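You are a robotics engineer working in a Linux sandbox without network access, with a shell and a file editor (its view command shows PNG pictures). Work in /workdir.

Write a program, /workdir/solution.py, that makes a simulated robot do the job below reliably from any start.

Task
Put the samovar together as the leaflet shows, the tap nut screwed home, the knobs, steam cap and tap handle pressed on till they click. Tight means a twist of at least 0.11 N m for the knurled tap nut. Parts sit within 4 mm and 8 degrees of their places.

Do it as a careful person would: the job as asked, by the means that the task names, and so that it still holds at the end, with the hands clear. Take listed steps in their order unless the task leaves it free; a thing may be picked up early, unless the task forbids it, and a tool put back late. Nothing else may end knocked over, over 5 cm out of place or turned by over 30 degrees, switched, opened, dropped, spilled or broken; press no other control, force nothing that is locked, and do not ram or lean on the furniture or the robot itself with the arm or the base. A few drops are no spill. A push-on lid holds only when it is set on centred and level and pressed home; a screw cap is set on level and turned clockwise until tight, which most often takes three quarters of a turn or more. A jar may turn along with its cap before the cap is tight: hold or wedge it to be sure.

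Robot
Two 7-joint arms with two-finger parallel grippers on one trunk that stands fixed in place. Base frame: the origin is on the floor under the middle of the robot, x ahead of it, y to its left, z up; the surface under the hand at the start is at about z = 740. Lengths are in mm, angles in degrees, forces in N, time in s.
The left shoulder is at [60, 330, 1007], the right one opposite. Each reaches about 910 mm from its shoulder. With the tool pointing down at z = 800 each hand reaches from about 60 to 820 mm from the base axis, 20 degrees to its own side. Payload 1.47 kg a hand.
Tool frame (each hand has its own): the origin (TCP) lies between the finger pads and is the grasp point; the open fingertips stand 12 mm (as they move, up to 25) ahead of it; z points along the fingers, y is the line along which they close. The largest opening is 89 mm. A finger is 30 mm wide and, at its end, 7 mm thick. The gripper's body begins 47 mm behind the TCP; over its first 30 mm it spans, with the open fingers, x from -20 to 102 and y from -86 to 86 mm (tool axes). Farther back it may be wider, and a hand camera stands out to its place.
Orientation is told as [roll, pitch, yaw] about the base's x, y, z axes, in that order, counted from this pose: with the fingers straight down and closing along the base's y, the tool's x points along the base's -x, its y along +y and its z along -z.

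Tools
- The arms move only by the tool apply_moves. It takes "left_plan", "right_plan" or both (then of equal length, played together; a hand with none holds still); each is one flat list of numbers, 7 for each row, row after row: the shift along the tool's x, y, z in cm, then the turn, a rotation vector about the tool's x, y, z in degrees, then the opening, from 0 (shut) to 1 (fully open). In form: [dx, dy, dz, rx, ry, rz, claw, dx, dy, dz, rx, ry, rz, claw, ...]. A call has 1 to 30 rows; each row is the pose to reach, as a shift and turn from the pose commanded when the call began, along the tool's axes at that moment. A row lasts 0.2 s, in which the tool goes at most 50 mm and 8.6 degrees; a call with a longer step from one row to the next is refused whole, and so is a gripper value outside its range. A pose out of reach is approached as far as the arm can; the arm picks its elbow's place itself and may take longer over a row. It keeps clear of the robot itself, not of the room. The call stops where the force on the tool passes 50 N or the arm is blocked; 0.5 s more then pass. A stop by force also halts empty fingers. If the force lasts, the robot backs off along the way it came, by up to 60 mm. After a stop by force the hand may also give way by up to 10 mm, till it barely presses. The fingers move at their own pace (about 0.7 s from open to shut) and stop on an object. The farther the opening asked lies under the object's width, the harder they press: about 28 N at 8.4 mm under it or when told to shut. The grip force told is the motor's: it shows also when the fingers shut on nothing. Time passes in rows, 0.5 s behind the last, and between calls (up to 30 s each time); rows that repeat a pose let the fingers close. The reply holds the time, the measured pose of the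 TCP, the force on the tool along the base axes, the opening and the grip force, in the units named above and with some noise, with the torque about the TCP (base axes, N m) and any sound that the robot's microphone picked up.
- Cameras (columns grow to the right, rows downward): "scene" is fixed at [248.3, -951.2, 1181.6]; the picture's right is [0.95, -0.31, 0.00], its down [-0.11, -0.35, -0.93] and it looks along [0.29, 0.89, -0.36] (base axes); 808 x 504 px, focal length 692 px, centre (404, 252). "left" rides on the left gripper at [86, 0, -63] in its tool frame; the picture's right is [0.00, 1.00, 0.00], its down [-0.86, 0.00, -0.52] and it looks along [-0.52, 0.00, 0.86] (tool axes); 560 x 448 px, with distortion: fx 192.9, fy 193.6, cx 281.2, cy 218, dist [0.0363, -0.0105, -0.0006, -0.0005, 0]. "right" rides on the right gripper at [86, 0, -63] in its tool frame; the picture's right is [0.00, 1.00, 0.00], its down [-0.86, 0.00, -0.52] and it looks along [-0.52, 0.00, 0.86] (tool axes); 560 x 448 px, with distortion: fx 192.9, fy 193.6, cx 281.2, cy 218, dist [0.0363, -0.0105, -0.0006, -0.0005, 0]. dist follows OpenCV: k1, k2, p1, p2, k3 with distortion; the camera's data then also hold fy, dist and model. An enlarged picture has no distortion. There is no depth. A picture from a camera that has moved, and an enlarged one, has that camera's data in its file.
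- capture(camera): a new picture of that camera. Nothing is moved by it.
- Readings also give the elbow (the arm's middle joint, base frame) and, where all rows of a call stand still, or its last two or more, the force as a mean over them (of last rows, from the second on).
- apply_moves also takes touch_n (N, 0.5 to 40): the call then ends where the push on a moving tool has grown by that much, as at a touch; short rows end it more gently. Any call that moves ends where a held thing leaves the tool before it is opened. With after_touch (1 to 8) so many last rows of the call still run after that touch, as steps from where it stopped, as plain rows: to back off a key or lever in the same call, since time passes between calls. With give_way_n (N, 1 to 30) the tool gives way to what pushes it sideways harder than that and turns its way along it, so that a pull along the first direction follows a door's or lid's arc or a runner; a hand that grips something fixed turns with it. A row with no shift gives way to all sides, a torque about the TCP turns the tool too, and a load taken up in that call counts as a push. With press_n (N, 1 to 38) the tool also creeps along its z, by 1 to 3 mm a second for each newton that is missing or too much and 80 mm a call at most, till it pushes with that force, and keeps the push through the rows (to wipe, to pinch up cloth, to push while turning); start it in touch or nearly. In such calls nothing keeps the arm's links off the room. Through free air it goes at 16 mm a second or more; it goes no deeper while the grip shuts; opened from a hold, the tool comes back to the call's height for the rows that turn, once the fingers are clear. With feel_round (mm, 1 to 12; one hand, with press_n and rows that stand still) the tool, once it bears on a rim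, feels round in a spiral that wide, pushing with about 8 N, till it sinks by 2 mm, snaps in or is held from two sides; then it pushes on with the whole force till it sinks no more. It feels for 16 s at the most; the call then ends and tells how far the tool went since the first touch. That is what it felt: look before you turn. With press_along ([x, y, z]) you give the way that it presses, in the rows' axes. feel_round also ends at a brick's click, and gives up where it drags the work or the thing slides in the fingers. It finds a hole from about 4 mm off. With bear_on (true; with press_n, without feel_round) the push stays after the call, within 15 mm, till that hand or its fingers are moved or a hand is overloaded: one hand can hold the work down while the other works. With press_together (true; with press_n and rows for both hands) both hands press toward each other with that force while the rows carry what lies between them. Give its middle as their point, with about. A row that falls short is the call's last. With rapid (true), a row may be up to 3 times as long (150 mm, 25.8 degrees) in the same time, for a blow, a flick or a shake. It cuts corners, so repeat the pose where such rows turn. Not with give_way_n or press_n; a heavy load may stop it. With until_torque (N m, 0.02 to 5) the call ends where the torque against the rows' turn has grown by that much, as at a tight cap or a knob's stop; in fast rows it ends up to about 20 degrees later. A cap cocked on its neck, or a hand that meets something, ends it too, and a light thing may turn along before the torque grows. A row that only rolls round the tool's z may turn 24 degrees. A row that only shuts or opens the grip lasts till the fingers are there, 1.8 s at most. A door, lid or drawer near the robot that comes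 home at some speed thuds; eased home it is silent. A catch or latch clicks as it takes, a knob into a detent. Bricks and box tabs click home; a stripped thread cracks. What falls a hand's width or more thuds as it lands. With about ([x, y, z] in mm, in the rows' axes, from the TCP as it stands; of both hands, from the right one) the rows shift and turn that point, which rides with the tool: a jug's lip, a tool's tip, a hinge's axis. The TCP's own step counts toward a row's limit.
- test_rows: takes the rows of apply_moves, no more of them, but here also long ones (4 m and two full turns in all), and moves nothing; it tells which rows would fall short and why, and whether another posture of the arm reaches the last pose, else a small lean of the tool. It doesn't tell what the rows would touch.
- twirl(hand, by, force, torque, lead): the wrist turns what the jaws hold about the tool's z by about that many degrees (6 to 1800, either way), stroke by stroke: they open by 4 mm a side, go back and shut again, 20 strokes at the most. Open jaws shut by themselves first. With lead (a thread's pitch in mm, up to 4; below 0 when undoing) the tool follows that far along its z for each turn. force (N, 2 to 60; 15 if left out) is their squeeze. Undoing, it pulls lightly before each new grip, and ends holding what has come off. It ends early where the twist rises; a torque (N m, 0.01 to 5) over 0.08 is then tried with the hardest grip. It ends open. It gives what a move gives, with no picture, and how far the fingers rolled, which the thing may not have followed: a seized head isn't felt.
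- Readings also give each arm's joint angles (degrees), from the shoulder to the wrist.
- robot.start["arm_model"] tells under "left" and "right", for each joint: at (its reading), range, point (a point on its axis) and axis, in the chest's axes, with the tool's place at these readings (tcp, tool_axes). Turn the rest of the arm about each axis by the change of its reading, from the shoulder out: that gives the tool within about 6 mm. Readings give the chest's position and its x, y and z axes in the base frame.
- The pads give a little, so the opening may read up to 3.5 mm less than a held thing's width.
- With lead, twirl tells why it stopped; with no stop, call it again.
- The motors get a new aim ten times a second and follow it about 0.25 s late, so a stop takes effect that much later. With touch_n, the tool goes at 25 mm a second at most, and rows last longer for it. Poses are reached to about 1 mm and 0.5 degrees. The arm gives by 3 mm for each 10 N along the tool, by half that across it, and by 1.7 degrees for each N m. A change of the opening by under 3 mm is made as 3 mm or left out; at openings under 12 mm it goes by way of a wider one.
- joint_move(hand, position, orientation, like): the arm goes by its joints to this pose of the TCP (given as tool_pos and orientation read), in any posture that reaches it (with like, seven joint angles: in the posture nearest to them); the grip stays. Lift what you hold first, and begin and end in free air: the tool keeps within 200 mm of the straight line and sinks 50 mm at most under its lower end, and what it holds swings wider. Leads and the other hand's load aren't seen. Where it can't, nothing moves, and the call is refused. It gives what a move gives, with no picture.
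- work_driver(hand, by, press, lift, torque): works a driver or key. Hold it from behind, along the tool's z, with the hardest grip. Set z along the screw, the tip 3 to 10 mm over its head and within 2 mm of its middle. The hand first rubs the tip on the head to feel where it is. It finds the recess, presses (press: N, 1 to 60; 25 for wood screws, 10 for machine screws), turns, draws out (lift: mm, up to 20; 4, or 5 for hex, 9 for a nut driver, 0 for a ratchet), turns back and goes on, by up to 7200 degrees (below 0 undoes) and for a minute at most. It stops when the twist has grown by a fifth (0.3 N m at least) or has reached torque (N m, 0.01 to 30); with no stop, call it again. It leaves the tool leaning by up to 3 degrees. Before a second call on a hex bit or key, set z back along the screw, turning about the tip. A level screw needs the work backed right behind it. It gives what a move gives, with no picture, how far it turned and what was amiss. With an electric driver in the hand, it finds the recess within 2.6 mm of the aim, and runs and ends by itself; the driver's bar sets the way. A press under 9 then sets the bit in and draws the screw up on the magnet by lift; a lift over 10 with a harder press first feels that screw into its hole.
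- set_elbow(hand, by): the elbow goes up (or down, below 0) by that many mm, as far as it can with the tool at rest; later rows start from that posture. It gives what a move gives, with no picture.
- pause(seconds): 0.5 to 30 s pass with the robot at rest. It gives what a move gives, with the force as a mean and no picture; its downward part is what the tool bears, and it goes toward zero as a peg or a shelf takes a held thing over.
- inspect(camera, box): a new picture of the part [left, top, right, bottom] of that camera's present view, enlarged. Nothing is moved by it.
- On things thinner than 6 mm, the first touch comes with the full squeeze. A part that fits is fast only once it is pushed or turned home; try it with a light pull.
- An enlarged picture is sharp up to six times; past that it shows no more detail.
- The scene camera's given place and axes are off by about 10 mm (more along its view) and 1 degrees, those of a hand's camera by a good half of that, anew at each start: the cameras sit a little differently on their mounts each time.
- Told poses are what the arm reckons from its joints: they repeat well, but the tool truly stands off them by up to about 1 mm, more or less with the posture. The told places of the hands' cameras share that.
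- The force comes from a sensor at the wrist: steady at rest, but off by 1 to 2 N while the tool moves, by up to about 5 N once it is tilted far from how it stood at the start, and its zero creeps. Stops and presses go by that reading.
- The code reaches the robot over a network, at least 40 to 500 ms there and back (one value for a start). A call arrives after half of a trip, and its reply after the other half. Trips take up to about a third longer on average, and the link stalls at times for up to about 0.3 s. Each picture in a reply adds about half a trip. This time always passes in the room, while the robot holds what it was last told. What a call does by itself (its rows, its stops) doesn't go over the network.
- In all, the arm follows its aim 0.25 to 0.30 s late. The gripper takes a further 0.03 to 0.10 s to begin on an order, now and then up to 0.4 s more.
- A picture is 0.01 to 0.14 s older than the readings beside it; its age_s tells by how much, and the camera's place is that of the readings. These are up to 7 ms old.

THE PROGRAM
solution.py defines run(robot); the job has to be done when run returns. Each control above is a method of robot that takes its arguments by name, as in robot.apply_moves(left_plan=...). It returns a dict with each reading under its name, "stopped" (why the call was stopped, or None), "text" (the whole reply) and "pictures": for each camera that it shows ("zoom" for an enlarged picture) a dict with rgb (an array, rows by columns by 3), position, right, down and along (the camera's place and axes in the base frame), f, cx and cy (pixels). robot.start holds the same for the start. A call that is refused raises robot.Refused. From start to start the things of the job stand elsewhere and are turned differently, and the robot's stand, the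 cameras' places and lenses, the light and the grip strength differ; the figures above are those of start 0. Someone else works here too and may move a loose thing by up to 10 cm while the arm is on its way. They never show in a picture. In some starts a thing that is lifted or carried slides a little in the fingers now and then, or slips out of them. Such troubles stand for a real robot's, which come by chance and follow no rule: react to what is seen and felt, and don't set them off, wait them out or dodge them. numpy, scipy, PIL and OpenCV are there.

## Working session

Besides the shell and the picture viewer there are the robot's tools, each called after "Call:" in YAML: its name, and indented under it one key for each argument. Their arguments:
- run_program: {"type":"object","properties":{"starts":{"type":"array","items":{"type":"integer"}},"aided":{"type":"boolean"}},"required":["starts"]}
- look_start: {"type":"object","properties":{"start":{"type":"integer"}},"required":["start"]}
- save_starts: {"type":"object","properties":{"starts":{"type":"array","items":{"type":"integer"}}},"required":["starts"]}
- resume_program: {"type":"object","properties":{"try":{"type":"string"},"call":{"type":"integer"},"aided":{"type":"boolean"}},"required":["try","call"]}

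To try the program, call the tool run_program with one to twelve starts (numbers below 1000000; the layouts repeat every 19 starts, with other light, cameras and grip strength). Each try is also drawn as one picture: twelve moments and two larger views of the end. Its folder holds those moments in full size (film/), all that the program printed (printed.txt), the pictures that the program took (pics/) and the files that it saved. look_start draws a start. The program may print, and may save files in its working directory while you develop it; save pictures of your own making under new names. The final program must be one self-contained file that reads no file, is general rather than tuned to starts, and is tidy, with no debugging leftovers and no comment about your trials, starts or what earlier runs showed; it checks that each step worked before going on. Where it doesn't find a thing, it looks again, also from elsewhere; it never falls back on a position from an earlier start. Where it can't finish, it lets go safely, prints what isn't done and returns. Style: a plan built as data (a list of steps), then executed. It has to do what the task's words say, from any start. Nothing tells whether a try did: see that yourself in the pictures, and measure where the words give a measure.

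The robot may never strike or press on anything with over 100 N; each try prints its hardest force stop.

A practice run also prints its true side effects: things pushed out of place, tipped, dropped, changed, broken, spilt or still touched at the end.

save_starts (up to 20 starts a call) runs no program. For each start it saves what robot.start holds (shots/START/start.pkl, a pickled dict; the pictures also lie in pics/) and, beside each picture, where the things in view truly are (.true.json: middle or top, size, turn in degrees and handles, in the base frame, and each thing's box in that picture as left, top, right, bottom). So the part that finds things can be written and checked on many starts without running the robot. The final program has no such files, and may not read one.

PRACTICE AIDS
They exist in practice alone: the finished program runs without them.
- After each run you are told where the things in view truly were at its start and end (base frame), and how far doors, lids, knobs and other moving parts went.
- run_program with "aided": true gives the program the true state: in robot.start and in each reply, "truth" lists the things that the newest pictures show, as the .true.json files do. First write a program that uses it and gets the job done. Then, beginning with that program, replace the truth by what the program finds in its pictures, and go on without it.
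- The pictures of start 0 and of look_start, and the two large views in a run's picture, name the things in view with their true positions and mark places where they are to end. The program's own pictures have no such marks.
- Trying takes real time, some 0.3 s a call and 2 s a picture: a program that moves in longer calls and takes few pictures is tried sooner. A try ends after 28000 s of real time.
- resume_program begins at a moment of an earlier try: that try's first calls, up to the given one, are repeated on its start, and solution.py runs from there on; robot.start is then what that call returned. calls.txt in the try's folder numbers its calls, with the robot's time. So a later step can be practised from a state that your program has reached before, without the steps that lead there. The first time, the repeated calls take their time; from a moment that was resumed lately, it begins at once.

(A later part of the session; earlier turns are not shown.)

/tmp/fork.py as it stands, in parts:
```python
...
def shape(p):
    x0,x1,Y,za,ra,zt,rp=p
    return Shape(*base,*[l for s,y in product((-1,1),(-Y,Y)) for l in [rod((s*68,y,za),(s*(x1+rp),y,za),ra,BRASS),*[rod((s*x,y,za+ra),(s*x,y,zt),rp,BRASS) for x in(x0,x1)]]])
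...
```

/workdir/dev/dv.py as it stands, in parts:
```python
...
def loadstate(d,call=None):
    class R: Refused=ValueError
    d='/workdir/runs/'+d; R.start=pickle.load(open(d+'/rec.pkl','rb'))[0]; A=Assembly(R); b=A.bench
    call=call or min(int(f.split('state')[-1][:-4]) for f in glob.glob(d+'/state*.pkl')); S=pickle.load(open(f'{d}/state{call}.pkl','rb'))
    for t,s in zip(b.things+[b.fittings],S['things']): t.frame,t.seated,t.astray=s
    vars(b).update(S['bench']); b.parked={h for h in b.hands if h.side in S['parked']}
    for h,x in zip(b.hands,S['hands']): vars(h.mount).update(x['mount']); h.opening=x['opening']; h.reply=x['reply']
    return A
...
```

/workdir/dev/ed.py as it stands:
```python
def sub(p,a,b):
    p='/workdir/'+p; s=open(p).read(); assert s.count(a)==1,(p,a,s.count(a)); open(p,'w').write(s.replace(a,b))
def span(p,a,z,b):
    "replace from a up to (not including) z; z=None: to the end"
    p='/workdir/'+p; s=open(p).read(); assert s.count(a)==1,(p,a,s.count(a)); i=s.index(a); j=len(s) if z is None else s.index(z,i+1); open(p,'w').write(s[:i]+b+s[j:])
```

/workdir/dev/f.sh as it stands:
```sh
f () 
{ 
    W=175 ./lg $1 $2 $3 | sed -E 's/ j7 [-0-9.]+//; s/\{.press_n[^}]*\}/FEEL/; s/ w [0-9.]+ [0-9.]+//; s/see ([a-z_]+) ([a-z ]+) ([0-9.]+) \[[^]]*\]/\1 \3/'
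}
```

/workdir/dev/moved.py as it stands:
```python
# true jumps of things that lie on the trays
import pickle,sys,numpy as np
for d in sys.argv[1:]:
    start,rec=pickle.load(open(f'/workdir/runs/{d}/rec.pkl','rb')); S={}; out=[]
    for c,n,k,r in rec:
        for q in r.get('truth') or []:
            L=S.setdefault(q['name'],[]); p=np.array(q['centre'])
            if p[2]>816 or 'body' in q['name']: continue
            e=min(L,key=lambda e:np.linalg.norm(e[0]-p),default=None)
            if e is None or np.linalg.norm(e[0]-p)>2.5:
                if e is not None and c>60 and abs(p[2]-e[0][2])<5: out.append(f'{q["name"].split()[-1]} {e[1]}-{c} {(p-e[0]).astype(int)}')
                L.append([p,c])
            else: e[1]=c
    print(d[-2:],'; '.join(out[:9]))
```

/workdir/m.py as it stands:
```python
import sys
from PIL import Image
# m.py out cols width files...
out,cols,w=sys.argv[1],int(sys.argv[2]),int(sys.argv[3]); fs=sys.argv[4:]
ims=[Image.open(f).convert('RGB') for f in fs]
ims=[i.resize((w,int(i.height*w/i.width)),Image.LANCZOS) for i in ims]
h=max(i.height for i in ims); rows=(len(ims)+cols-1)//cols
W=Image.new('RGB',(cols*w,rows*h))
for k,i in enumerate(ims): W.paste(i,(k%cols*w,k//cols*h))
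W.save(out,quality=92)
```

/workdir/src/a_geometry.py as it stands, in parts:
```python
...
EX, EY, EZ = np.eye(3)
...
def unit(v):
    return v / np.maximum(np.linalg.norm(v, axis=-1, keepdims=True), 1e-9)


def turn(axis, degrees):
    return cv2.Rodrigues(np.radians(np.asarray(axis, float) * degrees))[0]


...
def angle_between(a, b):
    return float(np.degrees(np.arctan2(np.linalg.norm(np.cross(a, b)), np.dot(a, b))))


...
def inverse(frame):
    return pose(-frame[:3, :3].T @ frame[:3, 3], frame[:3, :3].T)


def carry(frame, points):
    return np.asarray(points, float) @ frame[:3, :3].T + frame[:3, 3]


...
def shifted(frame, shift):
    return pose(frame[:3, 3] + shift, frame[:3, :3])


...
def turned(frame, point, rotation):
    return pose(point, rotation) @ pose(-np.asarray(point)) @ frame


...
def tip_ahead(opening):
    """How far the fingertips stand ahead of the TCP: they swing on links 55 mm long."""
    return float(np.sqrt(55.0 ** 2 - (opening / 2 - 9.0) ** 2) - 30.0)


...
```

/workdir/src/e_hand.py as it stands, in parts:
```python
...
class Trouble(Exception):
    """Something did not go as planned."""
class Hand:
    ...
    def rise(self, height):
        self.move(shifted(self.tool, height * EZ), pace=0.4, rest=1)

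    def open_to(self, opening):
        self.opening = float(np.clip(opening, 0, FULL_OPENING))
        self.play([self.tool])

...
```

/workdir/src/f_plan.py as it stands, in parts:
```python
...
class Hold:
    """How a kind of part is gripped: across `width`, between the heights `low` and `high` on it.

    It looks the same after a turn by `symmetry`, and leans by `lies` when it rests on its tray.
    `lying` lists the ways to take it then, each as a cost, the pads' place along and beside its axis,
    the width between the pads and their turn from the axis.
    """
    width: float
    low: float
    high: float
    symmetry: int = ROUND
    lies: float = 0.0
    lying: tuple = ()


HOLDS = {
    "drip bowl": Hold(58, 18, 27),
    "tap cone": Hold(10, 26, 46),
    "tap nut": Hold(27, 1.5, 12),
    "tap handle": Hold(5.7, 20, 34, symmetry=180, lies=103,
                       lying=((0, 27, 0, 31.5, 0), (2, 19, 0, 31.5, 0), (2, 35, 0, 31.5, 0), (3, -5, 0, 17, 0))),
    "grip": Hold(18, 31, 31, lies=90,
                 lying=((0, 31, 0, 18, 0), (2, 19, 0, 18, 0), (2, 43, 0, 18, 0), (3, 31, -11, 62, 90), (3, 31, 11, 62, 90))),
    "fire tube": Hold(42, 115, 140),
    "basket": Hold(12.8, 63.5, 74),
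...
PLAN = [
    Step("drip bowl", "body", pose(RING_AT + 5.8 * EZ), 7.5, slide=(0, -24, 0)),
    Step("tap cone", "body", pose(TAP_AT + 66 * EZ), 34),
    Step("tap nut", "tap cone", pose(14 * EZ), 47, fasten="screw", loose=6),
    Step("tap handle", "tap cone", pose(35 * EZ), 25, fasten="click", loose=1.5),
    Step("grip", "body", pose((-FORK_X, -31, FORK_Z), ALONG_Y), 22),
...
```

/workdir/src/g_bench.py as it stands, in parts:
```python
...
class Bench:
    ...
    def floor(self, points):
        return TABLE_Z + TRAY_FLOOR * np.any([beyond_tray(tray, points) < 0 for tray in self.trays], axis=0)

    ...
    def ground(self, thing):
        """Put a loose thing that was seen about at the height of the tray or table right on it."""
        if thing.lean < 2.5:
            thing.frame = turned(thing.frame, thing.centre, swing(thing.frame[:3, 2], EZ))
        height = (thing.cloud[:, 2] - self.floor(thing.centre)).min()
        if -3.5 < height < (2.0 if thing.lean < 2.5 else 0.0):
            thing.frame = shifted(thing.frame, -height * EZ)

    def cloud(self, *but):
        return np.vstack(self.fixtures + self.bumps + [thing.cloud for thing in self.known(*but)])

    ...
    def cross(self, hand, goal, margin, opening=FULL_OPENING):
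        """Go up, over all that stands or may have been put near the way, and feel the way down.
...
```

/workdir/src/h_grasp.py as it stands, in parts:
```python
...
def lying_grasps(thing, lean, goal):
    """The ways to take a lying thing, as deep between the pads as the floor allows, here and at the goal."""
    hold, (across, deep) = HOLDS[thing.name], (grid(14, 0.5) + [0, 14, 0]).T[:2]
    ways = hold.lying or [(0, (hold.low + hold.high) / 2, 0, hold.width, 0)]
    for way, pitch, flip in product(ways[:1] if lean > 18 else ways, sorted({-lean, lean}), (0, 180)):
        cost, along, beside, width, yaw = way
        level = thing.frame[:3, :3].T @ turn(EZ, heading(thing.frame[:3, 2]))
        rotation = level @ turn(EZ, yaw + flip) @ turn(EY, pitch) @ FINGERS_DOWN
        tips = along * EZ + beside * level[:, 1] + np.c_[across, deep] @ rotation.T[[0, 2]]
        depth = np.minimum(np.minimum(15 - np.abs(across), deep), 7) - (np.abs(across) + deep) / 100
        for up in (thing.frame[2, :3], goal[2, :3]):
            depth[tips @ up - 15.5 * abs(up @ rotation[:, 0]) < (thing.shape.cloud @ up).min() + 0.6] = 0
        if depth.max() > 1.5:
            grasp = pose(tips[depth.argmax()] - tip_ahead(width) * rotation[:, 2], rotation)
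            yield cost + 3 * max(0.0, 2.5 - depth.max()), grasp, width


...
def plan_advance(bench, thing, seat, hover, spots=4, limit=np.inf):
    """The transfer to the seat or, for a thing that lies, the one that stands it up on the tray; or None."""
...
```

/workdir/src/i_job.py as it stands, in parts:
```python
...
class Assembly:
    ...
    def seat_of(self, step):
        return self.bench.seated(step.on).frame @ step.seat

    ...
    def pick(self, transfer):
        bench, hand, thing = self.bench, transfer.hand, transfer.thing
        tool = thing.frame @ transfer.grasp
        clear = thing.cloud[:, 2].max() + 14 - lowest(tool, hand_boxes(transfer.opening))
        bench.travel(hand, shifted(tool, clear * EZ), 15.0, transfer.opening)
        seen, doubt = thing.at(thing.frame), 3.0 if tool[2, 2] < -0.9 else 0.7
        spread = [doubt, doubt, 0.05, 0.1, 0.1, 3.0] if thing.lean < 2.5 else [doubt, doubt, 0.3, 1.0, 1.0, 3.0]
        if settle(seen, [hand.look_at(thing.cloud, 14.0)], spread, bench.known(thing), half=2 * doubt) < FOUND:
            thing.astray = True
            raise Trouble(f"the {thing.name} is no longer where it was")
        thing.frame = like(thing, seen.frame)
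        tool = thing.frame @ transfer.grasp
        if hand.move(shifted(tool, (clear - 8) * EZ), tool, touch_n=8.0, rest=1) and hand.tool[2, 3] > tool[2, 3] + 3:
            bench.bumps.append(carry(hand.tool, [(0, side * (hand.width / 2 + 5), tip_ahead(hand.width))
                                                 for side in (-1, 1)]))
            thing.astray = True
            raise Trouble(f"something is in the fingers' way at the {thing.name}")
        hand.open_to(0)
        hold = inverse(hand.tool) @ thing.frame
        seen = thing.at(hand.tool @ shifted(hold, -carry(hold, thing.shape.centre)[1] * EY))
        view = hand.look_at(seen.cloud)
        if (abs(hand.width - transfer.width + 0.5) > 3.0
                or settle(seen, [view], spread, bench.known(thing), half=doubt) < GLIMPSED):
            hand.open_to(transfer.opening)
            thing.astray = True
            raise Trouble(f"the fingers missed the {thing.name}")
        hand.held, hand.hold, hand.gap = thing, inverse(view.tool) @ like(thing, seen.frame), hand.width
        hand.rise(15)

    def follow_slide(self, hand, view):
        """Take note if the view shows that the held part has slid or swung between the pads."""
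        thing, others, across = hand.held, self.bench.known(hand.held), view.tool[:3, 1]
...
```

```bash
cd /workdir && source dev/f.sh; W=200 ./lg 016_start39 353 392 | cut -c1-200; echo; f 016_start39 249 296 | cut -c1-150; ls runs/016_start39 | grep "o36[0-9].*jpg\|o25[0-9].*jpg\|o2[6-9].*jpg" | tr '\n' ' '
```

```text
[353] see check grip 0.88 [2.22 -0.12 0.02 -0.01 -0.04 -0.08] at [422.22 71.85 870.03] lean 90.0 err (([1.89,0.31,0.05]),11,-98.0)
[353] == state grip
[353] plan grip right cost 10.1 tilt -18>-3 open 82 to [389.67 -134.81 869.99]
[354] r 1 [450.0,67.7,930.6] [0.2,-1.0,-8.2] F [-0.2,-0.4,-0.4] w 28.3 0.1 j7 -151.9 
[355] r 21 [259.1,-390.3,815.4] [-6.5,-14.6,-165.0] F [-0.9,-0.4,0.0] w 82.0 0.1 j7 -69.8 
[356] r 6 [231.8,-458.3,810.7] [0.0,-17.7,171.3] F [-0.6,-0.1,-0.3] w 82.0 0.0 j7 -61.2 
[357] r 3 t8.0 [232.2,-459.1,791.3] [0.0,-17.8,170.9] F [-0.8,-0.2,-0.6] w 82.0 0.1 j7 -60.9 
[358] see pick grip 0.89 [-0.77 -0.55 0.14 -0.06 0.01 -0.45] at [250.4 -431.11 749.36] lean 90.3 err (([0.27,0.32,0.19]),0,171.0)
[359] r 3 t8.0 [230.4,-459.2,765.2] [-0.1,-18.2,170.4] F [-0.8,-0.4,-0.2] Tz -0.03 w 82.0 0.1 j7 -51.0 
[360] r 1 [231.5,-459.7,767.4] [-0.1,-18.2,170.5] F [-1.6,2.1,10.4] Tz 0.03 w 43.9 27.8 j7 -50.9 
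[362] r 1 [231.5,-459.6,767.4] [0.0,-18.2,170.5] F [-0.7,-0.6,-0.5] Tz -0.03 w 81.6 0.1 j7 -50.8 
[362] !! trouble in place the fingers missed the grip
[363] r 5 t10.0 [230.4,-459.7,785.2] [0.1,-18.2,170.5] F [-0.8,-0.5,-0.3] Tz -0.03 w 81.6 0.1 j7 -51.0 
[364] r 1 [230.5,-459.6,810.9] [0.1,-18.1,170.4] F [-0.7,-0.6,-0.3] Tz -0.03 w 81.6 0.1 j7 -51.8 
[365] r 14 [237.9,-488.3,938.6] [-0.2,10.0,-105.6] F [-0.5,-0.5,-0.6] w 88.3 0.1 j7 -140.5 
[370] r 16 [271.7,-480.4,938.5] [0.0,10.2,144.9] F [-0.4,-0.7,-0.1] Tz 0.03 w 88.8 0.1 j7 -42.6 
[375] r 16 [268.9,-446.4,939.9] [0.2,9.9,34.4] F [-0.7,-0.5,-0.4] w 88.8 0.0 j7 60.0 
[379] search grip [0.71 0.71 0.26 0.26] [252.97 -431.12 748.35] lean 89 (([1.16,0.26,-0.26]),11,171.0)
[380] r 5 [285.0,-436.0,839.8] [-0.2,10.1,35.0] F [-0.7,-0.5,-0.2] w 88.3 0.0 j7 69.7 
[382] r 16 [325.6,-515.5,840.0] [0.1,9.7,145.0] F [-0.8,-1.0,-0.2] Tz 0.04 w 88.8 0.0 j7 -52.8 
[384] r 16 [236.7,-505.9,839.8] [0.2,10.0,-105.0] F [-0.5,-0.5,-0.2] w 88.8 0.1 j7 -168.8 
[385] see study grip 0.8 [0.24 0.07 0.43 -0.2 -2.95 -0.09] at [253.21 -431.05 748.79] lean 89.5 err (([1.34,0.34,0.03]),11,171.0)
[385] plan grip right cost 9.9 tilt -18>-3 open 82 to [389.67 -134.81 869.99]
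[386] r 14 [233.5,-459.0,802.1] [-0.3,-18.0,171.0] F [-0.8,-0.5,-0.1] Tz -0.05 w 81.6 0.0 j7 -73.1 
[387] r 3 t8.0 [233.3,-458.7,790.8] [0.2,-17.9,170.9] F [-0.7,-0.7,-0.3] Tz -0.03 w 81.6 0.1 j7 -72.6 
[388] see pick grip 0.87 [-1.38 0.21 0.18 0.13 -0.02 0.72] at [251.83 -430.84 748.97] lean 89.7 err (([0.34,0.49,0.14]),11,171.0)
[389] r 3 t8.0 [233.1,-459.5,765.1] [-0.3,-18.0,171.8] F [-0.7,-0.4,-0.2] Tz -0.03 w 81.6 0.0 j7 -73.8 
[390] r 1 [233.4,-459.9,767.5] [0.1,-17.9,171.5] F [-0.3,-2.3,4.9] Tz -0.07 w 43.9 26.9 j7 -73.4 
[392] r 1 [233.3,-459.9,767.5] [0.1,-17.9,171.5] F [-0.9,-0.5,-0.5] w 81.6 0.1 j7 -73.4 
[392] !! trouble in place the fingers missed the grip

[249] study 0.77 at [392.25 -280.82 754.05] lean 88.1 err (([0.65,-0.21,2.06]),8,-114.0)
[249] plan grip right cost 1.4 tilt 0>-2 open 38 to [423.28 67.24 870.]
[250] r 1 [440.1,-334.0,862.8] [0.1,10.2,-64.0] F [-0.5,-0.3,-0.6] 
[251] r 20 [421.0,-293.3,859.2] [0.3,0.0,156.4] F [-0.3,-0.4,-0.4] 
[252] r 4 t8.0 [420.4,-292.9,802.8] [-0.3,0.2,156.4] F [-0.3,-0.7,-0.2] 
[253] pick 0.83 at [392.75 -281.28 754.18] lean 88.4 err (([1.22,-0.52,2.07]),8,-114.0)
[254] r 3 t8.0 [420.8,-293.3,773.0] [-0.2,-0.3,156.4] F [-0.5,-0.4,-0.5] 
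[255] r 1 [420.8,-293.3,773.0] [-0.2,-0.2,156.5] F [-0.5,-0.5,-0.4] 
[256] pick 0.77 at [393.62 -280.37 754.17] lean 88.4 err (([1.94,0.06,2.05]),10,-114.0)
[257] r 2 [421.0,-293.8,787.6] [-0.2,-0.2,156.4] F [-0.3,-0.6,-0.7] 
[258] r 2 [421.2,-293.0,858.2] [-0.2,-0.3,156.4] F [-0.4,-0.2,-1.1] 
[259] r 15 [453.3,62.1,925.8] [-0.1,-1.7,170.1] F [-0.3,-0.5,-0.4] 
[260] r 3 t8.0 [454.6,61.2,909.1] [0.0,-2.1,170.1] F [-0.3,-0.5,-1.0] 
[261] follow_slide 0.8 at [424.96 67.19 891.18] lean 90.2 err (([2.48,-0.26,2.06]),10,-100.0)
[261] see_base 0.4 at [437.86 -36.84 740.] lean 0.0 err (([3.23,-2.53,-0.]),0,-99.0)
[262] r 4 [450.7,67.7,910.0] [-0.1,-1.8,173.6] F [-0.4,-0.7,-0.7] 
[263] follow_slide 0.77 at [420.71 71.76 891.96] lean 90.1 err (([2.5 ,0.14,1.93]),10,-97.0)
[263] see_base 0.68 at [434.45 -35.95 740.] lean 0.0 err (([0.09,0.33,-0.]),0,-99.0)
[264] r 16 t3.0 [451.1,66.9,898.9] [-0.1,-1.8,171.6] F [-0.6,-0.9,-0.4] TOUCH12
[265] r 7 t8.0 [451.2,66.9,890.8] [0.1,-1.8,171.5] F [-1.2,-3.6,0.7] Tz -0.07 TOUCH7
[266] follow_slide 0.81 at [421.51 72.06 872.81] lean 90.0 err (([2.14,0.3 ,1.82]),10,-99.0)
[267] r 6 t5.0 [451.4,66.9,890.8] [0.1,-1.8,171.5] F [-1.5,-3.6,0.6] Tz -0.05 TOUCH5
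[268] r 6 t5.0 [451.4,66.9,890.8] [0.1,-1.8,171.5] F [-1.6,-3.7,0.8] Tz -0.04 TOUCH6
[269] r 6 t5.0 [450.7,67.2,891.2] [0.5,-1.9,171.5] F [-0.2,-1.7,-0.4] TOUCH4
[270] r 6 t5.0 [450.8,67.1,890.8] [0.4,-1.9,171.5] F [-0.2,-1.2,0.0] TOUCH6
[271] r 6 t5.0 [451.3,67.1,890.7] [0.6,-1.9,171.5] F [-1.3,-3.2,0.0] TOUCH6
[272] r 6 t5.0 [451.4,67.1,890.7] [0.6,-1.9,171.5] F [-1.8,-3.5,-0.1] TOUCH6
[273] r 4 [450.6,69.1,909.3] [0.5,-1.4,172.0] F [-0.3,-0.7,-0.6] 
[274] follow_slide 0.79 at [420.82 73.87 891.28] lean 89.1 err (([2.49,0.44,1.74]),9,-98.0)
[274] see_base 0.65 at [434.6 -35.59 740.] lean 0.0 err (([0.24,0.68,-0.]),0,-99.0)
[275] r 12 t3.0 [451.0,67.6,899.0] [0.6,-2.0,171.4] F [-0.5,-1.4,-0.4] Tz -0.03 TOUCH8
[276] r 7 t8.0 [451.5,68.1,899.9] [0.6,-1.9,171.4] F [-0.4,-1.4,0.3] Tz -0.03 TOUCH4
[277] follow_slide 0.82 at [421.65 73.1 881.78] lean 89.6 err (([2.28,0.33,1.99]),9,-99.0)
[278] r 10 t5.0 [453.8,68.3,899.9] [0.4,-1.4,171.9] F [-0.3,-1.1,0.1] TOUCH6
[279] r 11 t5.0 [448.7,69.3,899.9] [0.4,-1.7,171.6] F [-0.6,-0.5,-0.2] TOUCH7
[280] r 11 t5.0 [452.9,67.6,899.7] [0.4,-2.2,171.5] F [-0.7,-1.2,-0.4] TOUCH7
[281] r 10 t5.0 [450.3,68.2,899.4] [0.3,-1.7,171.6] F [-0.2,-0.8,0.0] TOUCH7
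[282] r 9 t5.0 [450.1,68.9,899.9] [0.4,-1.7,171.5] F [-0.6,-1.1,-0.2] TOUCH6
[283] r 11 t5.0 [451.8,66.7,890.1] [0.4,-1.7,171.6] F [-0.2,-0.2,0.8] TOUCH11
[284] r 4 [451.2,68.0,909.9] [0.4,-2.2,171.6] F [-0.3,-0.8,-0.6] 
[285] follow_slide 0.77 at [421.23 72.89 891.87] lean 89.7 err (([2.88,0.23,2.04]),10,-99.0)
[285] see_base 0.7 at [434.54 -35.75 740.] lean 0.0 err (([0.18,0.55,-0.]),0,-99.0)
[286] r 12 t3.0 [451.9,67.5,898.8] [0.4,-1.7,171.6] F [-0.5,-0.9,-0.1] TOUCH8
[287] r 7 t8.0 [451.3,67.2,890.0] [0.4,-1.7,171.5] F [-0.5,-1.2,0.0] TOUCH7
[288] follow_slide 0.79 at [421.3 72.16 872.03] lean 89.1 err (([1.93,0.41,2.53]),10,-99.0)
[289] r 7 t5.0 [453.0,66.9,891.6] [0.5,-1.7,171.5] F [-0.2,-3.0,-0.9] TOUCH4
[290] r 7 t5.0 [451.3,67.2,894.6] [0.7,-1.6,171.5] F [-1.0,-2.0,-0.4] TOUCH5
[291] r 8 t5.0 [452.2,67.1,896.7] [0.9,-1.7,171.4] F [-0.4,-1.0,-0.6] TOUCH4
[292] r 9 t5.0 [450.3,66.0,890.2] [0.9,-1.7,171.4] F [-0.4,-0.5,0.5] TOUCH9
[293] r 7 t5.0 [449.6,67.4,892.2] [1.0,-1.8,171.4] F [-1.6,-3.2,-0.3] TOUCH5
[294] r 8 t5.0 [452.7,66.9,890.2] [0.8,-1.7,171.6] F [-1.9,-3.2,0.5] Tz -0.06 TOUCH8
[295] r 5 [451.6,69.5,909.4] [0.9,-1.8,172.0] F [-0.3,-0.4,-0.8] 
[295] !! trouble in place the grip does not go into its place
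[296] r 5 t10.0 [451.0,69.2,929.3] [0.9,-1.8,172.0] F [-0.9,-0.6,-0.3] 
o253_31_pick_grip.jpg o256_32_pick_grip.jpg o261_33_follow_slide_grip.jpg o261_34_see_base_body.jpg o263_35_follow_slide_grip.jpg o263_36_see_base_body.jpg o266_37_follow_slide_grip.jpg o274_38_follow_slide_grip.jpg o274_39_see_base_body.jpg o277_40_follow_slide_grip.jpg o285_41_follow_slide_grip.jpg o285_42_see_base_body.jpg o288_43_follow_slide_grip.jpg o299_44_follow_slide_grip.jpg 
```

```bash
cd /workdir && grep -n "plan grip" runs/015_start39/log.txt runs/014_start20/log.txt | cut -c1-170; python3 dev/moved.py 016_start39 2>&1 | tail -8; ls runs/016_start39 | grep "o35[0-9].*jpg\|o38[0-9].*jpg\|o22[0-9].*jpg"; python3 m.py v/a.jpg 3 420 runs/016_start39/o358*.jpg runs/016_start39/o385*.jpg runs/016_start39/o221*.jpg $(ls runs/016_start39/pics/*zoom.png | sort -V | sed -n 18p)
```

```text
runs/015_start39/log.txt:214:[228 491s r929]   plan grip right cost 5.0 tilt -0>-0 open 84 to [420.31  77.01 870.3 ]
runs/015_start39/log.txt:237:[246 524s r983]   plan grip right cost 9.8 tilt -18>-3 open 84 to [ 379.56 -129.47  870.3 ]
runs/015_start39/log.txt:254:[275 578s r1046]   plan grip right cost 10.0 tilt -18>-3 open 84 to [ 440.39 -141.41  870.3 ]
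runs/015_start39/log.txt:271:[304 630s r1102]   plan grip right cost 10.1 tilt -18>-3 open 84 to [ 379.56 -129.47  870.3 ]
runs/015_start39/log.txt:288:[333 682s r1158]   plan grip right cost 9.9 tilt -18>-3 open 84 to [ 379.56 -129.47  870.3 ]
runs/015_start39/log.txt:315:[358 750s r1232]   plan grip right cost 3.0 tilt -0>-1 open 40 to [ 378.82 -129.44  870.3 ]
runs/015_start39/log.txt:345:[385 806s r1298]   plan grip right cost 3.2 tilt -0>1 open 40 to [ 377.81 -133.14  870.3 ]
runs/014_start20/log.txt:366:[320 656s r1120]   plan grip right cost 11.2 tilt 0>0 open 28 to [470.68  64.08 870.3 ]
runs/014_start20/log.txt:401:[342 712s r1213]   plan grip right cost 19.3 tilt -32>-32 open 28 to [ 385.73 -136.09  870.3 ]
runs/014_start20/log.txt:422:[372 792s r1322]   plan grip right cost 21.3 tilt 10>10 open 23 to [ 385.73 -136.09  870.3 ]
runs/014_start20/log.txt:428:[376 828s r1379]   plan grip right cost 21.3 tilt 10>10 open 23 to [ 385.73 -136.09  870.3 ]
runs/014_start20/log.txt:434:[380 863s r1437]   plan grip right cost 21.3 tilt 10>10 open 23 to [ 385.73 -136.09  870.3 ]
runs/014_start20/log.txt:440:[384 898s r1494]   plan grip right cost 21.3 tilt 10>10 open 23 to [ 385.73 -136.09  870.3 ]
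runs/014_start20/log.txt:446:[388 933s r1552]   plan grip right cost 21.3 tilt 10>10 open 23 to [ 385.73 -136.09  870.3 ]
39 bowl 68-69 [23 -8 -1]; bowl 70-71 [ 1  1 -3]; bowl 71-72 [-1 -1 -3]; grip 197-198 [-5 57  0]; handle 201-202 [ 0  3 -1]; handle 185-204 [0 3 2]; grip 299-322 [1 2 3]; grip 389-390 [3 0 0]; grip 659-660 [1 4 0]
o221_29_pick_grip.jpg
o353_56_check_grip.jpg
o358_57_pick_grip.jpg
o385_58_study_grip.jpg
o388_59_pick_grip.jpg
```

View /workdir/v/a.jpg

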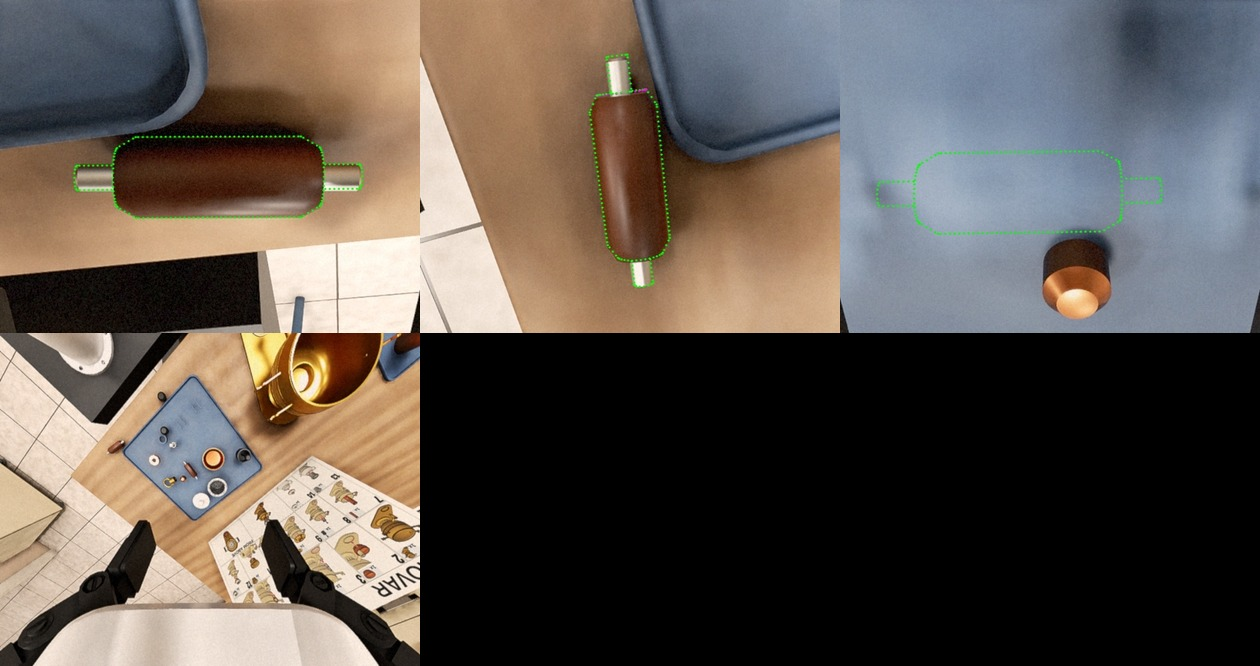

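```bash
cd /workdir && cat > /tmp/e.py <<'E'
exec(open('/workdir/dev/ed.py').read())
sub('src/h_grasp.py','''        tips = along * EZ + beside * level[:, 1] + np.c_[across, deep] @ rotation.T[[0, 2]]
        depth = np.minimum(np.minimum(15 - np.abs(across), deep), 7) - (np.abs(across) + deep) / 100
''','''        tips = along * EZ + np.c_[across, deep] @ rotation.T[[0, 2]]
        depth = np.minimum(np.minimum(15 - np.abs(across), deep), 7) - (np.abs(across) + deep) / 100
        depth[across * np.sign(beside) < abs(beside)] = 0
''')
sub('src/f_plan.py','''                 lying=((0, 31, 0, 18, 0), (2, 19, 0, 18, 0), (2, 43, 0, 18, 0), (3, 31, -11, 62, 90), (3, 31, 11, 62, 90))),''',
'''                 lying=((0, 31, 0, 18, 0), (2, 19, 0, 18, 0), (2, 43, 0, 18, 0),
                        *[(3, 31, beside, 62, 90) for beside in (-2, 2, -11, 11)])),''')
sub('src/f_plan.py','''each as a cost, the pads' place along and beside its axis,
    the width between the pads and their turn from the axis.''','''each as a cost, the pads' place along its axis, their least
    shift aside from it, the width between them and their turn from the axis.''')
sub('src/i_job.py','''        if (abs(hand.width - transfer.width + 0.5) > 3.0
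                or settle''','''        if (not 0.6 * transfer.width < hand.width < transfer.width + 2.5
                or settle''')
sub('src/i_job.py','''            hand.open_to(transfer.opening)
            thing.astray = True
''','''            hand.open_to(transfer.opening)
            hand.shunned.append(tool)
            thing.astray = True
''')
sub('src/i_job.py','''        hand.rise(15)
''','''        hand.rise(15)
        if hand.width < transfer.width - 3.5:
            raise Trouble(f"the fingers have a poor hold on the {thing.name}")
''')
span('src/g_bench.py','''        if thing.lean < 2.5:
            thing.frame = turned(thing.frame, thing.centre, swing''','''            thing.frame = shifted(thing.frame, -height''','''        leans = {0.0, HOLDS[thing.name].lies if thing.name in HOLDS else 0.0}
        excess = min((thing.lean - lean for lean in leans), key=abs)
        if abs(excess) < 2.5:
            thing.frame = turned(thing.frame, thing.centre, turn(unit(np.cross(thing.frame[:3, 2], EZ)), excess))
        height = (thing.cloud[:, 2] - self.floor(thing.centre)).min()
        if -3.5 < height < (2.0 if abs(excess) < 2.5 else 0.0):
''')
E
python3 /tmp/e.py; cat > /tmp/t3.py <<'E'
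exec(open('/workdir/dev/dv.py').read())
A=loadstate('016_start39',353); b=A.bench; st=PLAN[5]; t=[x for x in b.things if x.name=='grip' and not x.seated][0]
for dy in (0,1,2):
    t.frame=shifted(t.frame,[0,dy>0,0]); t0=time.time(); w=plan_advance(b,t,A.seat_of(st),st.hover)
    print(w and (w.cost,w.width,w.opening,carry(inverse(w.grasp),t.shape.centre),tip_ahead(w.width),angle_between((t.frame@w.grasp)[:3,2],-EZ)),time.time()-t0)
E
OMP_NUM_THREADS=1 python3 /tmp/t3.py; for s in 42 56 53 54; do echo == $s; grep  "!!\|slid \|joint_move" runs/016_start$s/log.txt | sed -E 's/ [0-9]+s r[0-9]+\]/]/; s/array//; s/ +/ /g' | cut -c1-130; done
```

```text
(np.float64(10.648381944045774), 62, 82, array([11.  , -0.  , 16.41]), 20.40833264451424, 17.999999999999996) 0.3672029972076416
(np.float64(10.650152858837167), 62, 82, array([11.  , -0.  , 16.41]), 20.40833264451424, 17.999999999999996) 0.36832165718078613
(np.float64(10.651929937021542), 62, 82, array([11.  , -0.  , 16.41]), 20.40833264451424, 17.999999999999996) 0.3433699607849121
== 42
[85] ! slid tap cone [ 0.25 0.1 1.16 -0.12 0.31 0. ]
[204] !! trouble in place the fingers missed the tap handle
[252] !! trouble in place the fingers missed the tap handle
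[476] ! slid steam cap [ 0.2 0. -1.79 -0.02 0.04 0. ]
== 56
[287] ! slid fire tube [-0.33 -0.04 1.28 -0.05 0.29 -0. ]
[322] ! slid lid [-0.22 0.06 5.79 -0.12 0.21 0.01]
[361] !! trouble in place the left hand fell short of its aim
[369] !! trouble in place the left hand fell short of its aim
[380] !! trouble in place the fingers missed the knob
[409] !! trouble in place the left hand fell short of its aim
[416] !! trouble in place the left hand fell short of its aim
[424] !! trouble in place the left hand fell short of its aim
[440] ! slid knob [-0.38 -0.01 1.74 -0. 0.67 -0. ]
[484] !! trouble in place the crown slipped out of the fingers
== 53
[335] !! trouble in place the basket slipped out of the fingers
[476] ! slid crown [-0.36 0.05 1.16 -0.1 0.12 -0. ]
== 54
[438] !! trouble in place the teapot is no longer where it was
```

```bash
cd /workdir; W=210 ./lg 016_start42 196 206; W=210 ./lg 016_start42 222 275 'r [0-9]+ \[' | cut -c1-190; echo; source dev/f.sh; W=210 ./lg 016_start56 352 382 | cut -c1-230
```

```text
[196] see study tap handle 0.67 [1.01 1.6 0.78 -4.06 -1.79 0.59] at [415.23 -337.5 756.16] lean 102.7 err (([0.39,-0.28,0.45]),103,114.0)
[196] plan tap handle right cost 6.7 tilt -33>62 open 52 to [430.47 -463.89 745.14]
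[197] r 1 [449.7,-289.7,865.6] [0.1,10.2,69.6] F [0.3,-0.2,0.0] w 88.4 0.0 j7 82.4 
[198] r 20 [441.2,-325.9,865.8] [0.0,-32.6,-156.7] F [0.5,0.0,0.0] w 51.6 0.1 j7 -32.6 
[199] r 4 t8.0 [441.2,-326.7,805.7] [0.2,-33.1,-156.9] F [0.2,0.3,0.0] Tz 0.03 w 51.6 0.2 j7 -34.4 
[200] see pick tap handle 0.69 [0.32 -0.46 -0.34 0.08 -0.24 0.39] at [415.55 -337.96 755.82] lean 102.5 err (([0.68,-0.6 ,0.2]),103,114.0)
[201] r 3 t8.0 [440.9,-326.7,773.8] [0.2,-33.1,-156.4] F [0.3,0.0,-0.1] w 51.6 0.0 j7 -35.8 
[202] r 1 [440.9,-326.8,773.9] [-0.3,-32.8,-156.2] F [0.4,0.1,0.2] w 31.2 27.8 j7 -36.2 
[203] see pick tap handle 0.32 [0.06 0.35 -0.11 0.21 0.23 0.16] at [415.55 -337.45 755.71] lean 102.6 err (([0.63,-0.02,0.05]),102,115.0)
[204] r 1 [440.9,-326.8,773.9] [-0.3,-32.8,-156.2] F [0.3,0.1,0.1] w 51.2 0.1 j7 -36.2 
[204] !! trouble in place the fingers missed the tap handle
[205] r 5 t10.0 [440.6,-327.0,793.8] [-0.3,-32.8,-156.2] F [0.3,-0.2,-0.1] w 51.2 0.0 j7 -35.7 
[206] r 2 [440.7,-326.4,874.6] [-0.4,-32.6,-156.1] F [0.1,0.6,0.3] Tz 0.04 w 51.2 0.0 j7 -32.7 
[224] search tap handle [0.75 0.75 0.24 0.18] [414.97 -336.44 755.85] lean 102 (([0. ,1.19,0.38]),103,115.0)
[228] r 3 t8.0 [389.0,-327.8,839.8] [-0.4,9.7,-179.5] F [0.5,0.0,0.2] w 88.8 0.2 j7 -1.8 
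[232] r 3 t8.0 [449.0,-370.3,840.3] [-0.1,10.3,-70.0] F [0.7,-0.2,0.3] w 88.8 0.1 j7 -128.9 
[233] see study tap handle 0.67 [-0.23 -0.64 1.16 -8.12 -3.81 2.11] at [414.74 -337.08 757.01] lean 102.0 err (([-0.25,0.62,1.58]),103,115.0)
[236] r 3 t8.0 [448.4,-371.4,842.0] [-0.5,9.9,-70.0] F [0.5,-0.2,0.4] w 88.8 0.0 j7 -128.2 
[240] r 3 t8.0 [388.4,-328.0,841.7] [-0.2,9.9,-179.7] F [0.4,0.0,0.6] w 88.8 0.0 j7 -1.3 
[244] see study tap handle 0.67 [-0.01 0.03 0.2 -1.03 -0.94 0.41] at [414.73 -337.05 757.21] lean 101.5 err (([-0.25,0.71,1.93]),103,115.0)
[244] plan tap handle right cost 6.7 tilt -33>62 open 52 to [430.85 -463.67 744.96]
[247] r 4 t8.0 [440.2,-325.0,806.8] [0.1,-32.9,-155.2] F [0.2,0.0,0.3] w 52.0 0.1 j7 -3.6 
[248] see pick tap handle 0.58 [1.55 0.67 -0.46 0.09 -0.7 -0.11] at [416.28 -336.38 756.75] lean 100.9 err (([1.37,1.35,1.72]),103,115.0)
[249] r 3 t8.0 [443.0,-324.3,775.3] [0.5,-32.5,-155.9] F [0.3,-0.2,0.4] w 52.0 0.1 j7 -1.3 
[252] !! trouble in place the fingers missed the tap handle
[253] r 5 t10.0 [442.5,-324.7,795.7] [0.3,-32.5,-155.8] F [0.4,-0.1,0.5] w 52.0 0.0 j7 -2.8 
[269] search tap handle [0.76 0.75 0.27 0.21] [406.32 -335.79 755.46] lean 102 (([0.51,0.58,0.14]),103,114.0)
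[273] r 3 t8.0 [379.4,-326.7,840.1] [0.0,9.9,-179.9] F [0.7,0.0,0.2] w 88.8 0.1 j7 -33.4 

[352] r 3 [418.6,-28.4,948.9] [-0.3,-0.2,-173.1] F [-0.7,0.5,0.2] w 0.0 22.3 j7 15.2 
[353] r 3 t8.0 [418.8,-28.5,946.8] [0.1,0.2,-173.6] F [-0.6,0.6,-0.2] w 0.0 22.7 j7 15.7 
[354] r 5 t3.0 [418.8,-28.4,937.1] [0.1,0.1,-173.6] F [-0.7,0.6,0.5] w 0.0 21.4 j7 15.4 TOUCH5
[355] r 4 [419.3,-28.0,936.9] [0.0,0.1,-173.6] F [-4.7,-1.7,11.1] w 0.0 21.8 j7 15.4 
[356] r 5 [419.7,-27.9,935.9] [0.0,0.2,-173.6] F [-7.8,-2.7,20.1] w 0.0 22.3 j7 15.3 heard: snap
[357] r 4 [418.3,-28.9,977.4] [0.1,0.2,-173.6] F [-0.7,0.5,0.0] w 0.0 22.0 j7 16.8 
[357] == state knob
[357] plan knob left cost 6.1 tilt 10>10 open 40 to [469.26 23.41 897.]
[358] r 1 [418.6,-28.2,980.6] [0.1,0.2,-173.6] F [-0.6,0.4,-0.3] w 0.0 21.6 j7 16.9 
[359] r 18 [330.8,-485.8,1077.4] [0.0,-0.1,116.7] F [-0.8,0.5,0.2] w 88.9 0.1 j7 20.2 
[360] l 28 [245.8,-222.4,832.6] [1.1,9.5,-169.2] F [0.5,-0.7,-0.8] Tz 0.03 w 39.5 0.0 j7 114.2 left hand out of reach,approached as far as the arm can: row 25 (row 25: the arm would meet the other arm; short by
[361] l 3 [245.6,-222.6,832.8] [1.1,9.5,-169.2] F [0.5,-0.8,-0.7] Tz 0.03 w 39.5 0.0 j7 114.2 left hand out of reach,approached as far as the arm can: row 1 (row 1: the arm would meet the other arm; short by 41
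[361] !! trouble in place the left hand fell short of its aim
[362] l 5 t10.0 [245.7,-222.4,853.4] [1.2,9.5,-169.1] F [0.4,-0.4,-1.1] Tz 0.03 w 39.5 0.0 j7 112.8 
[363] l 26 [330.1,484.9,1077.8] [-0.1,0.4,-65.1] F [0.6,-0.3,-0.8] w 88.5 0.1 j7 85.7 
[364] l 4 [330.4,485.4,1117.0] [-0.1,0.4,-65.1] F [0.2,-0.3,-0.8] w 88.5 0.0 j7 85.6 
[365] l 0 {'hand': 'left','position': '.','like': '.','orientation': '.'} [350.4,460.1,1117.4] [-0.1,0.0,-155.9] F [0.5,-0.4,-0.9] w 88.5 0.0 j7 5.8 
[365] plan knob left cost 8.9 tilt -18>-18 open 40 to [469.26 23.41 897.]
[366] l 20 [273.7,-37.1,914.0] [-11.9,-3.9,45.7] F [0.4,-0.4,-0.4] w 39.9 0.0 j7 -68.0 
[367] l 12 [244.1,-228.3,913.3] [-3.1,-17.0,-15.2] F [0.4,-0.4,-0.5] w 39.9 0.0 j7 -101.5 left hand out of reach,approached as far as the arm can: row 9 (row 9: the arm would meet the other arm; short by 6.0 mm
[368] l 5 t8.0 [244.4,-228.1,911.6] [-3.1,-17.0,-15.2] F [1.0,0.1,-0.6] w 39.9 0.0 j7 -101.4 left hand out of reach,approached as far as the arm can: row 1 (row 1: the arm would meet the other arm; short by 37.
[369] l 5 t8.0 [244.4,-228.2,911.9] [-3.1,-17.0,-15.2] F [0.7,-0.4,-0.5] w 39.9 0.1 j7 -101.4 left hand out of reach,approached as far as the arm can: row 1 (row 1: the arm would meet the other arm; short by 38
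[369] !! trouble in place the left hand fell short of its aim
[370] l 5 t10.0 [244.3,-228.5,932.2] [-3.1,-17.0,-15.2] F [0.8,-0.4,-0.9] w 39.9 0.0 j7 -102.9 
[371] l 26 [331.9,484.7,1078.7] [0.0,-0.2,89.8] F [0.3,-0.8,-0.9] w 88.9 0.0 j7 -102.2 
[372] l 4 [332.1,484.3,1116.8] [0.0,-0.2,89.7] F [0.6,-0.6,-0.9] w 88.9 0.1 j7 -102.7 
[373] l 0 {'hand': 'left','position': '.','like': '.','orientation': '.'} [349.8,459.9,1116.9] [-0.1,-0.1,-155.6] F [0.4,-0.5,-0.7] w 88.9 0.2 j7 5.2 
[373] plan knob left cost 9.0 tilt 10>10 open 34 to [469.26 23.41 897.]
[374] l 27 [241.1,-254.2,810.2] [-0.2,9.9,139.4] F [0.4,-0.3,-0.9] w 33.8 0.0 j7 60.1 left hand out of reach,approached as far as the arm can: row 25 (row 25: the arm would meet the other arm; short by 6.0 mm a
[375] l 3 t8.0 [242.2,-259.4,802.2] [0.5,10.0,139.0] F [0.7,-0.6,-0.7] w 33.8 0.1 j7 50.0 
[376] see pick knob 0.93 [0.56 0.36 -0. -0. -0.01 -0.] at [246.28 -262.41 740.] lean 0.0 err (([1.28,0.59,-0.]),0,-11.0)
[377] l 3 t8.0 [242.4,-259.5,801.2] [0.5,10.0,139.0] F [0.6,-0.2,-0.6] w 33.8 0.1 j7 50.1 left hand out of reach,approached as far as the arm can: row 1 (row 1: the arm would meet the other arm; short by 7.0 mm
[378] l 1 [242.5,-259.5,801.2] [0.4,10.0,139.0] F [0.8,-0.4,-0.5] w 0.0 22.9 j7 50.1 
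[380] l 1 [242.4,-259.6,801.1] [-0.1,9.9,138.9] F [0.7,-0.5,-0.8] w 33.8 0.1 j7 50.3 
[380] !! trouble in place the fingers missed the knob
[381] l 5 t10.0 [242.2,-259.9,811.0] [0.0,10.0,138.9] F [0.6,-0.8,-0.7] Tz 0.03 w 33.8 0.0 j7 49.8 left hand out of reach,approached as far as the arm can: row 4 (row 4: the arm would meet the other arm; short 
[382] l 1 [242.2,-259.8,810.7] [-0.1,9.9,138.9] F [0.7,-0.9,-0.9] Tz 0.03 w 33.8 0.0 j7 49.8 left hand out of reach,approached as far as the arm can: row 1 (row 1: the arm would meet the other arm; short by 7.0
```

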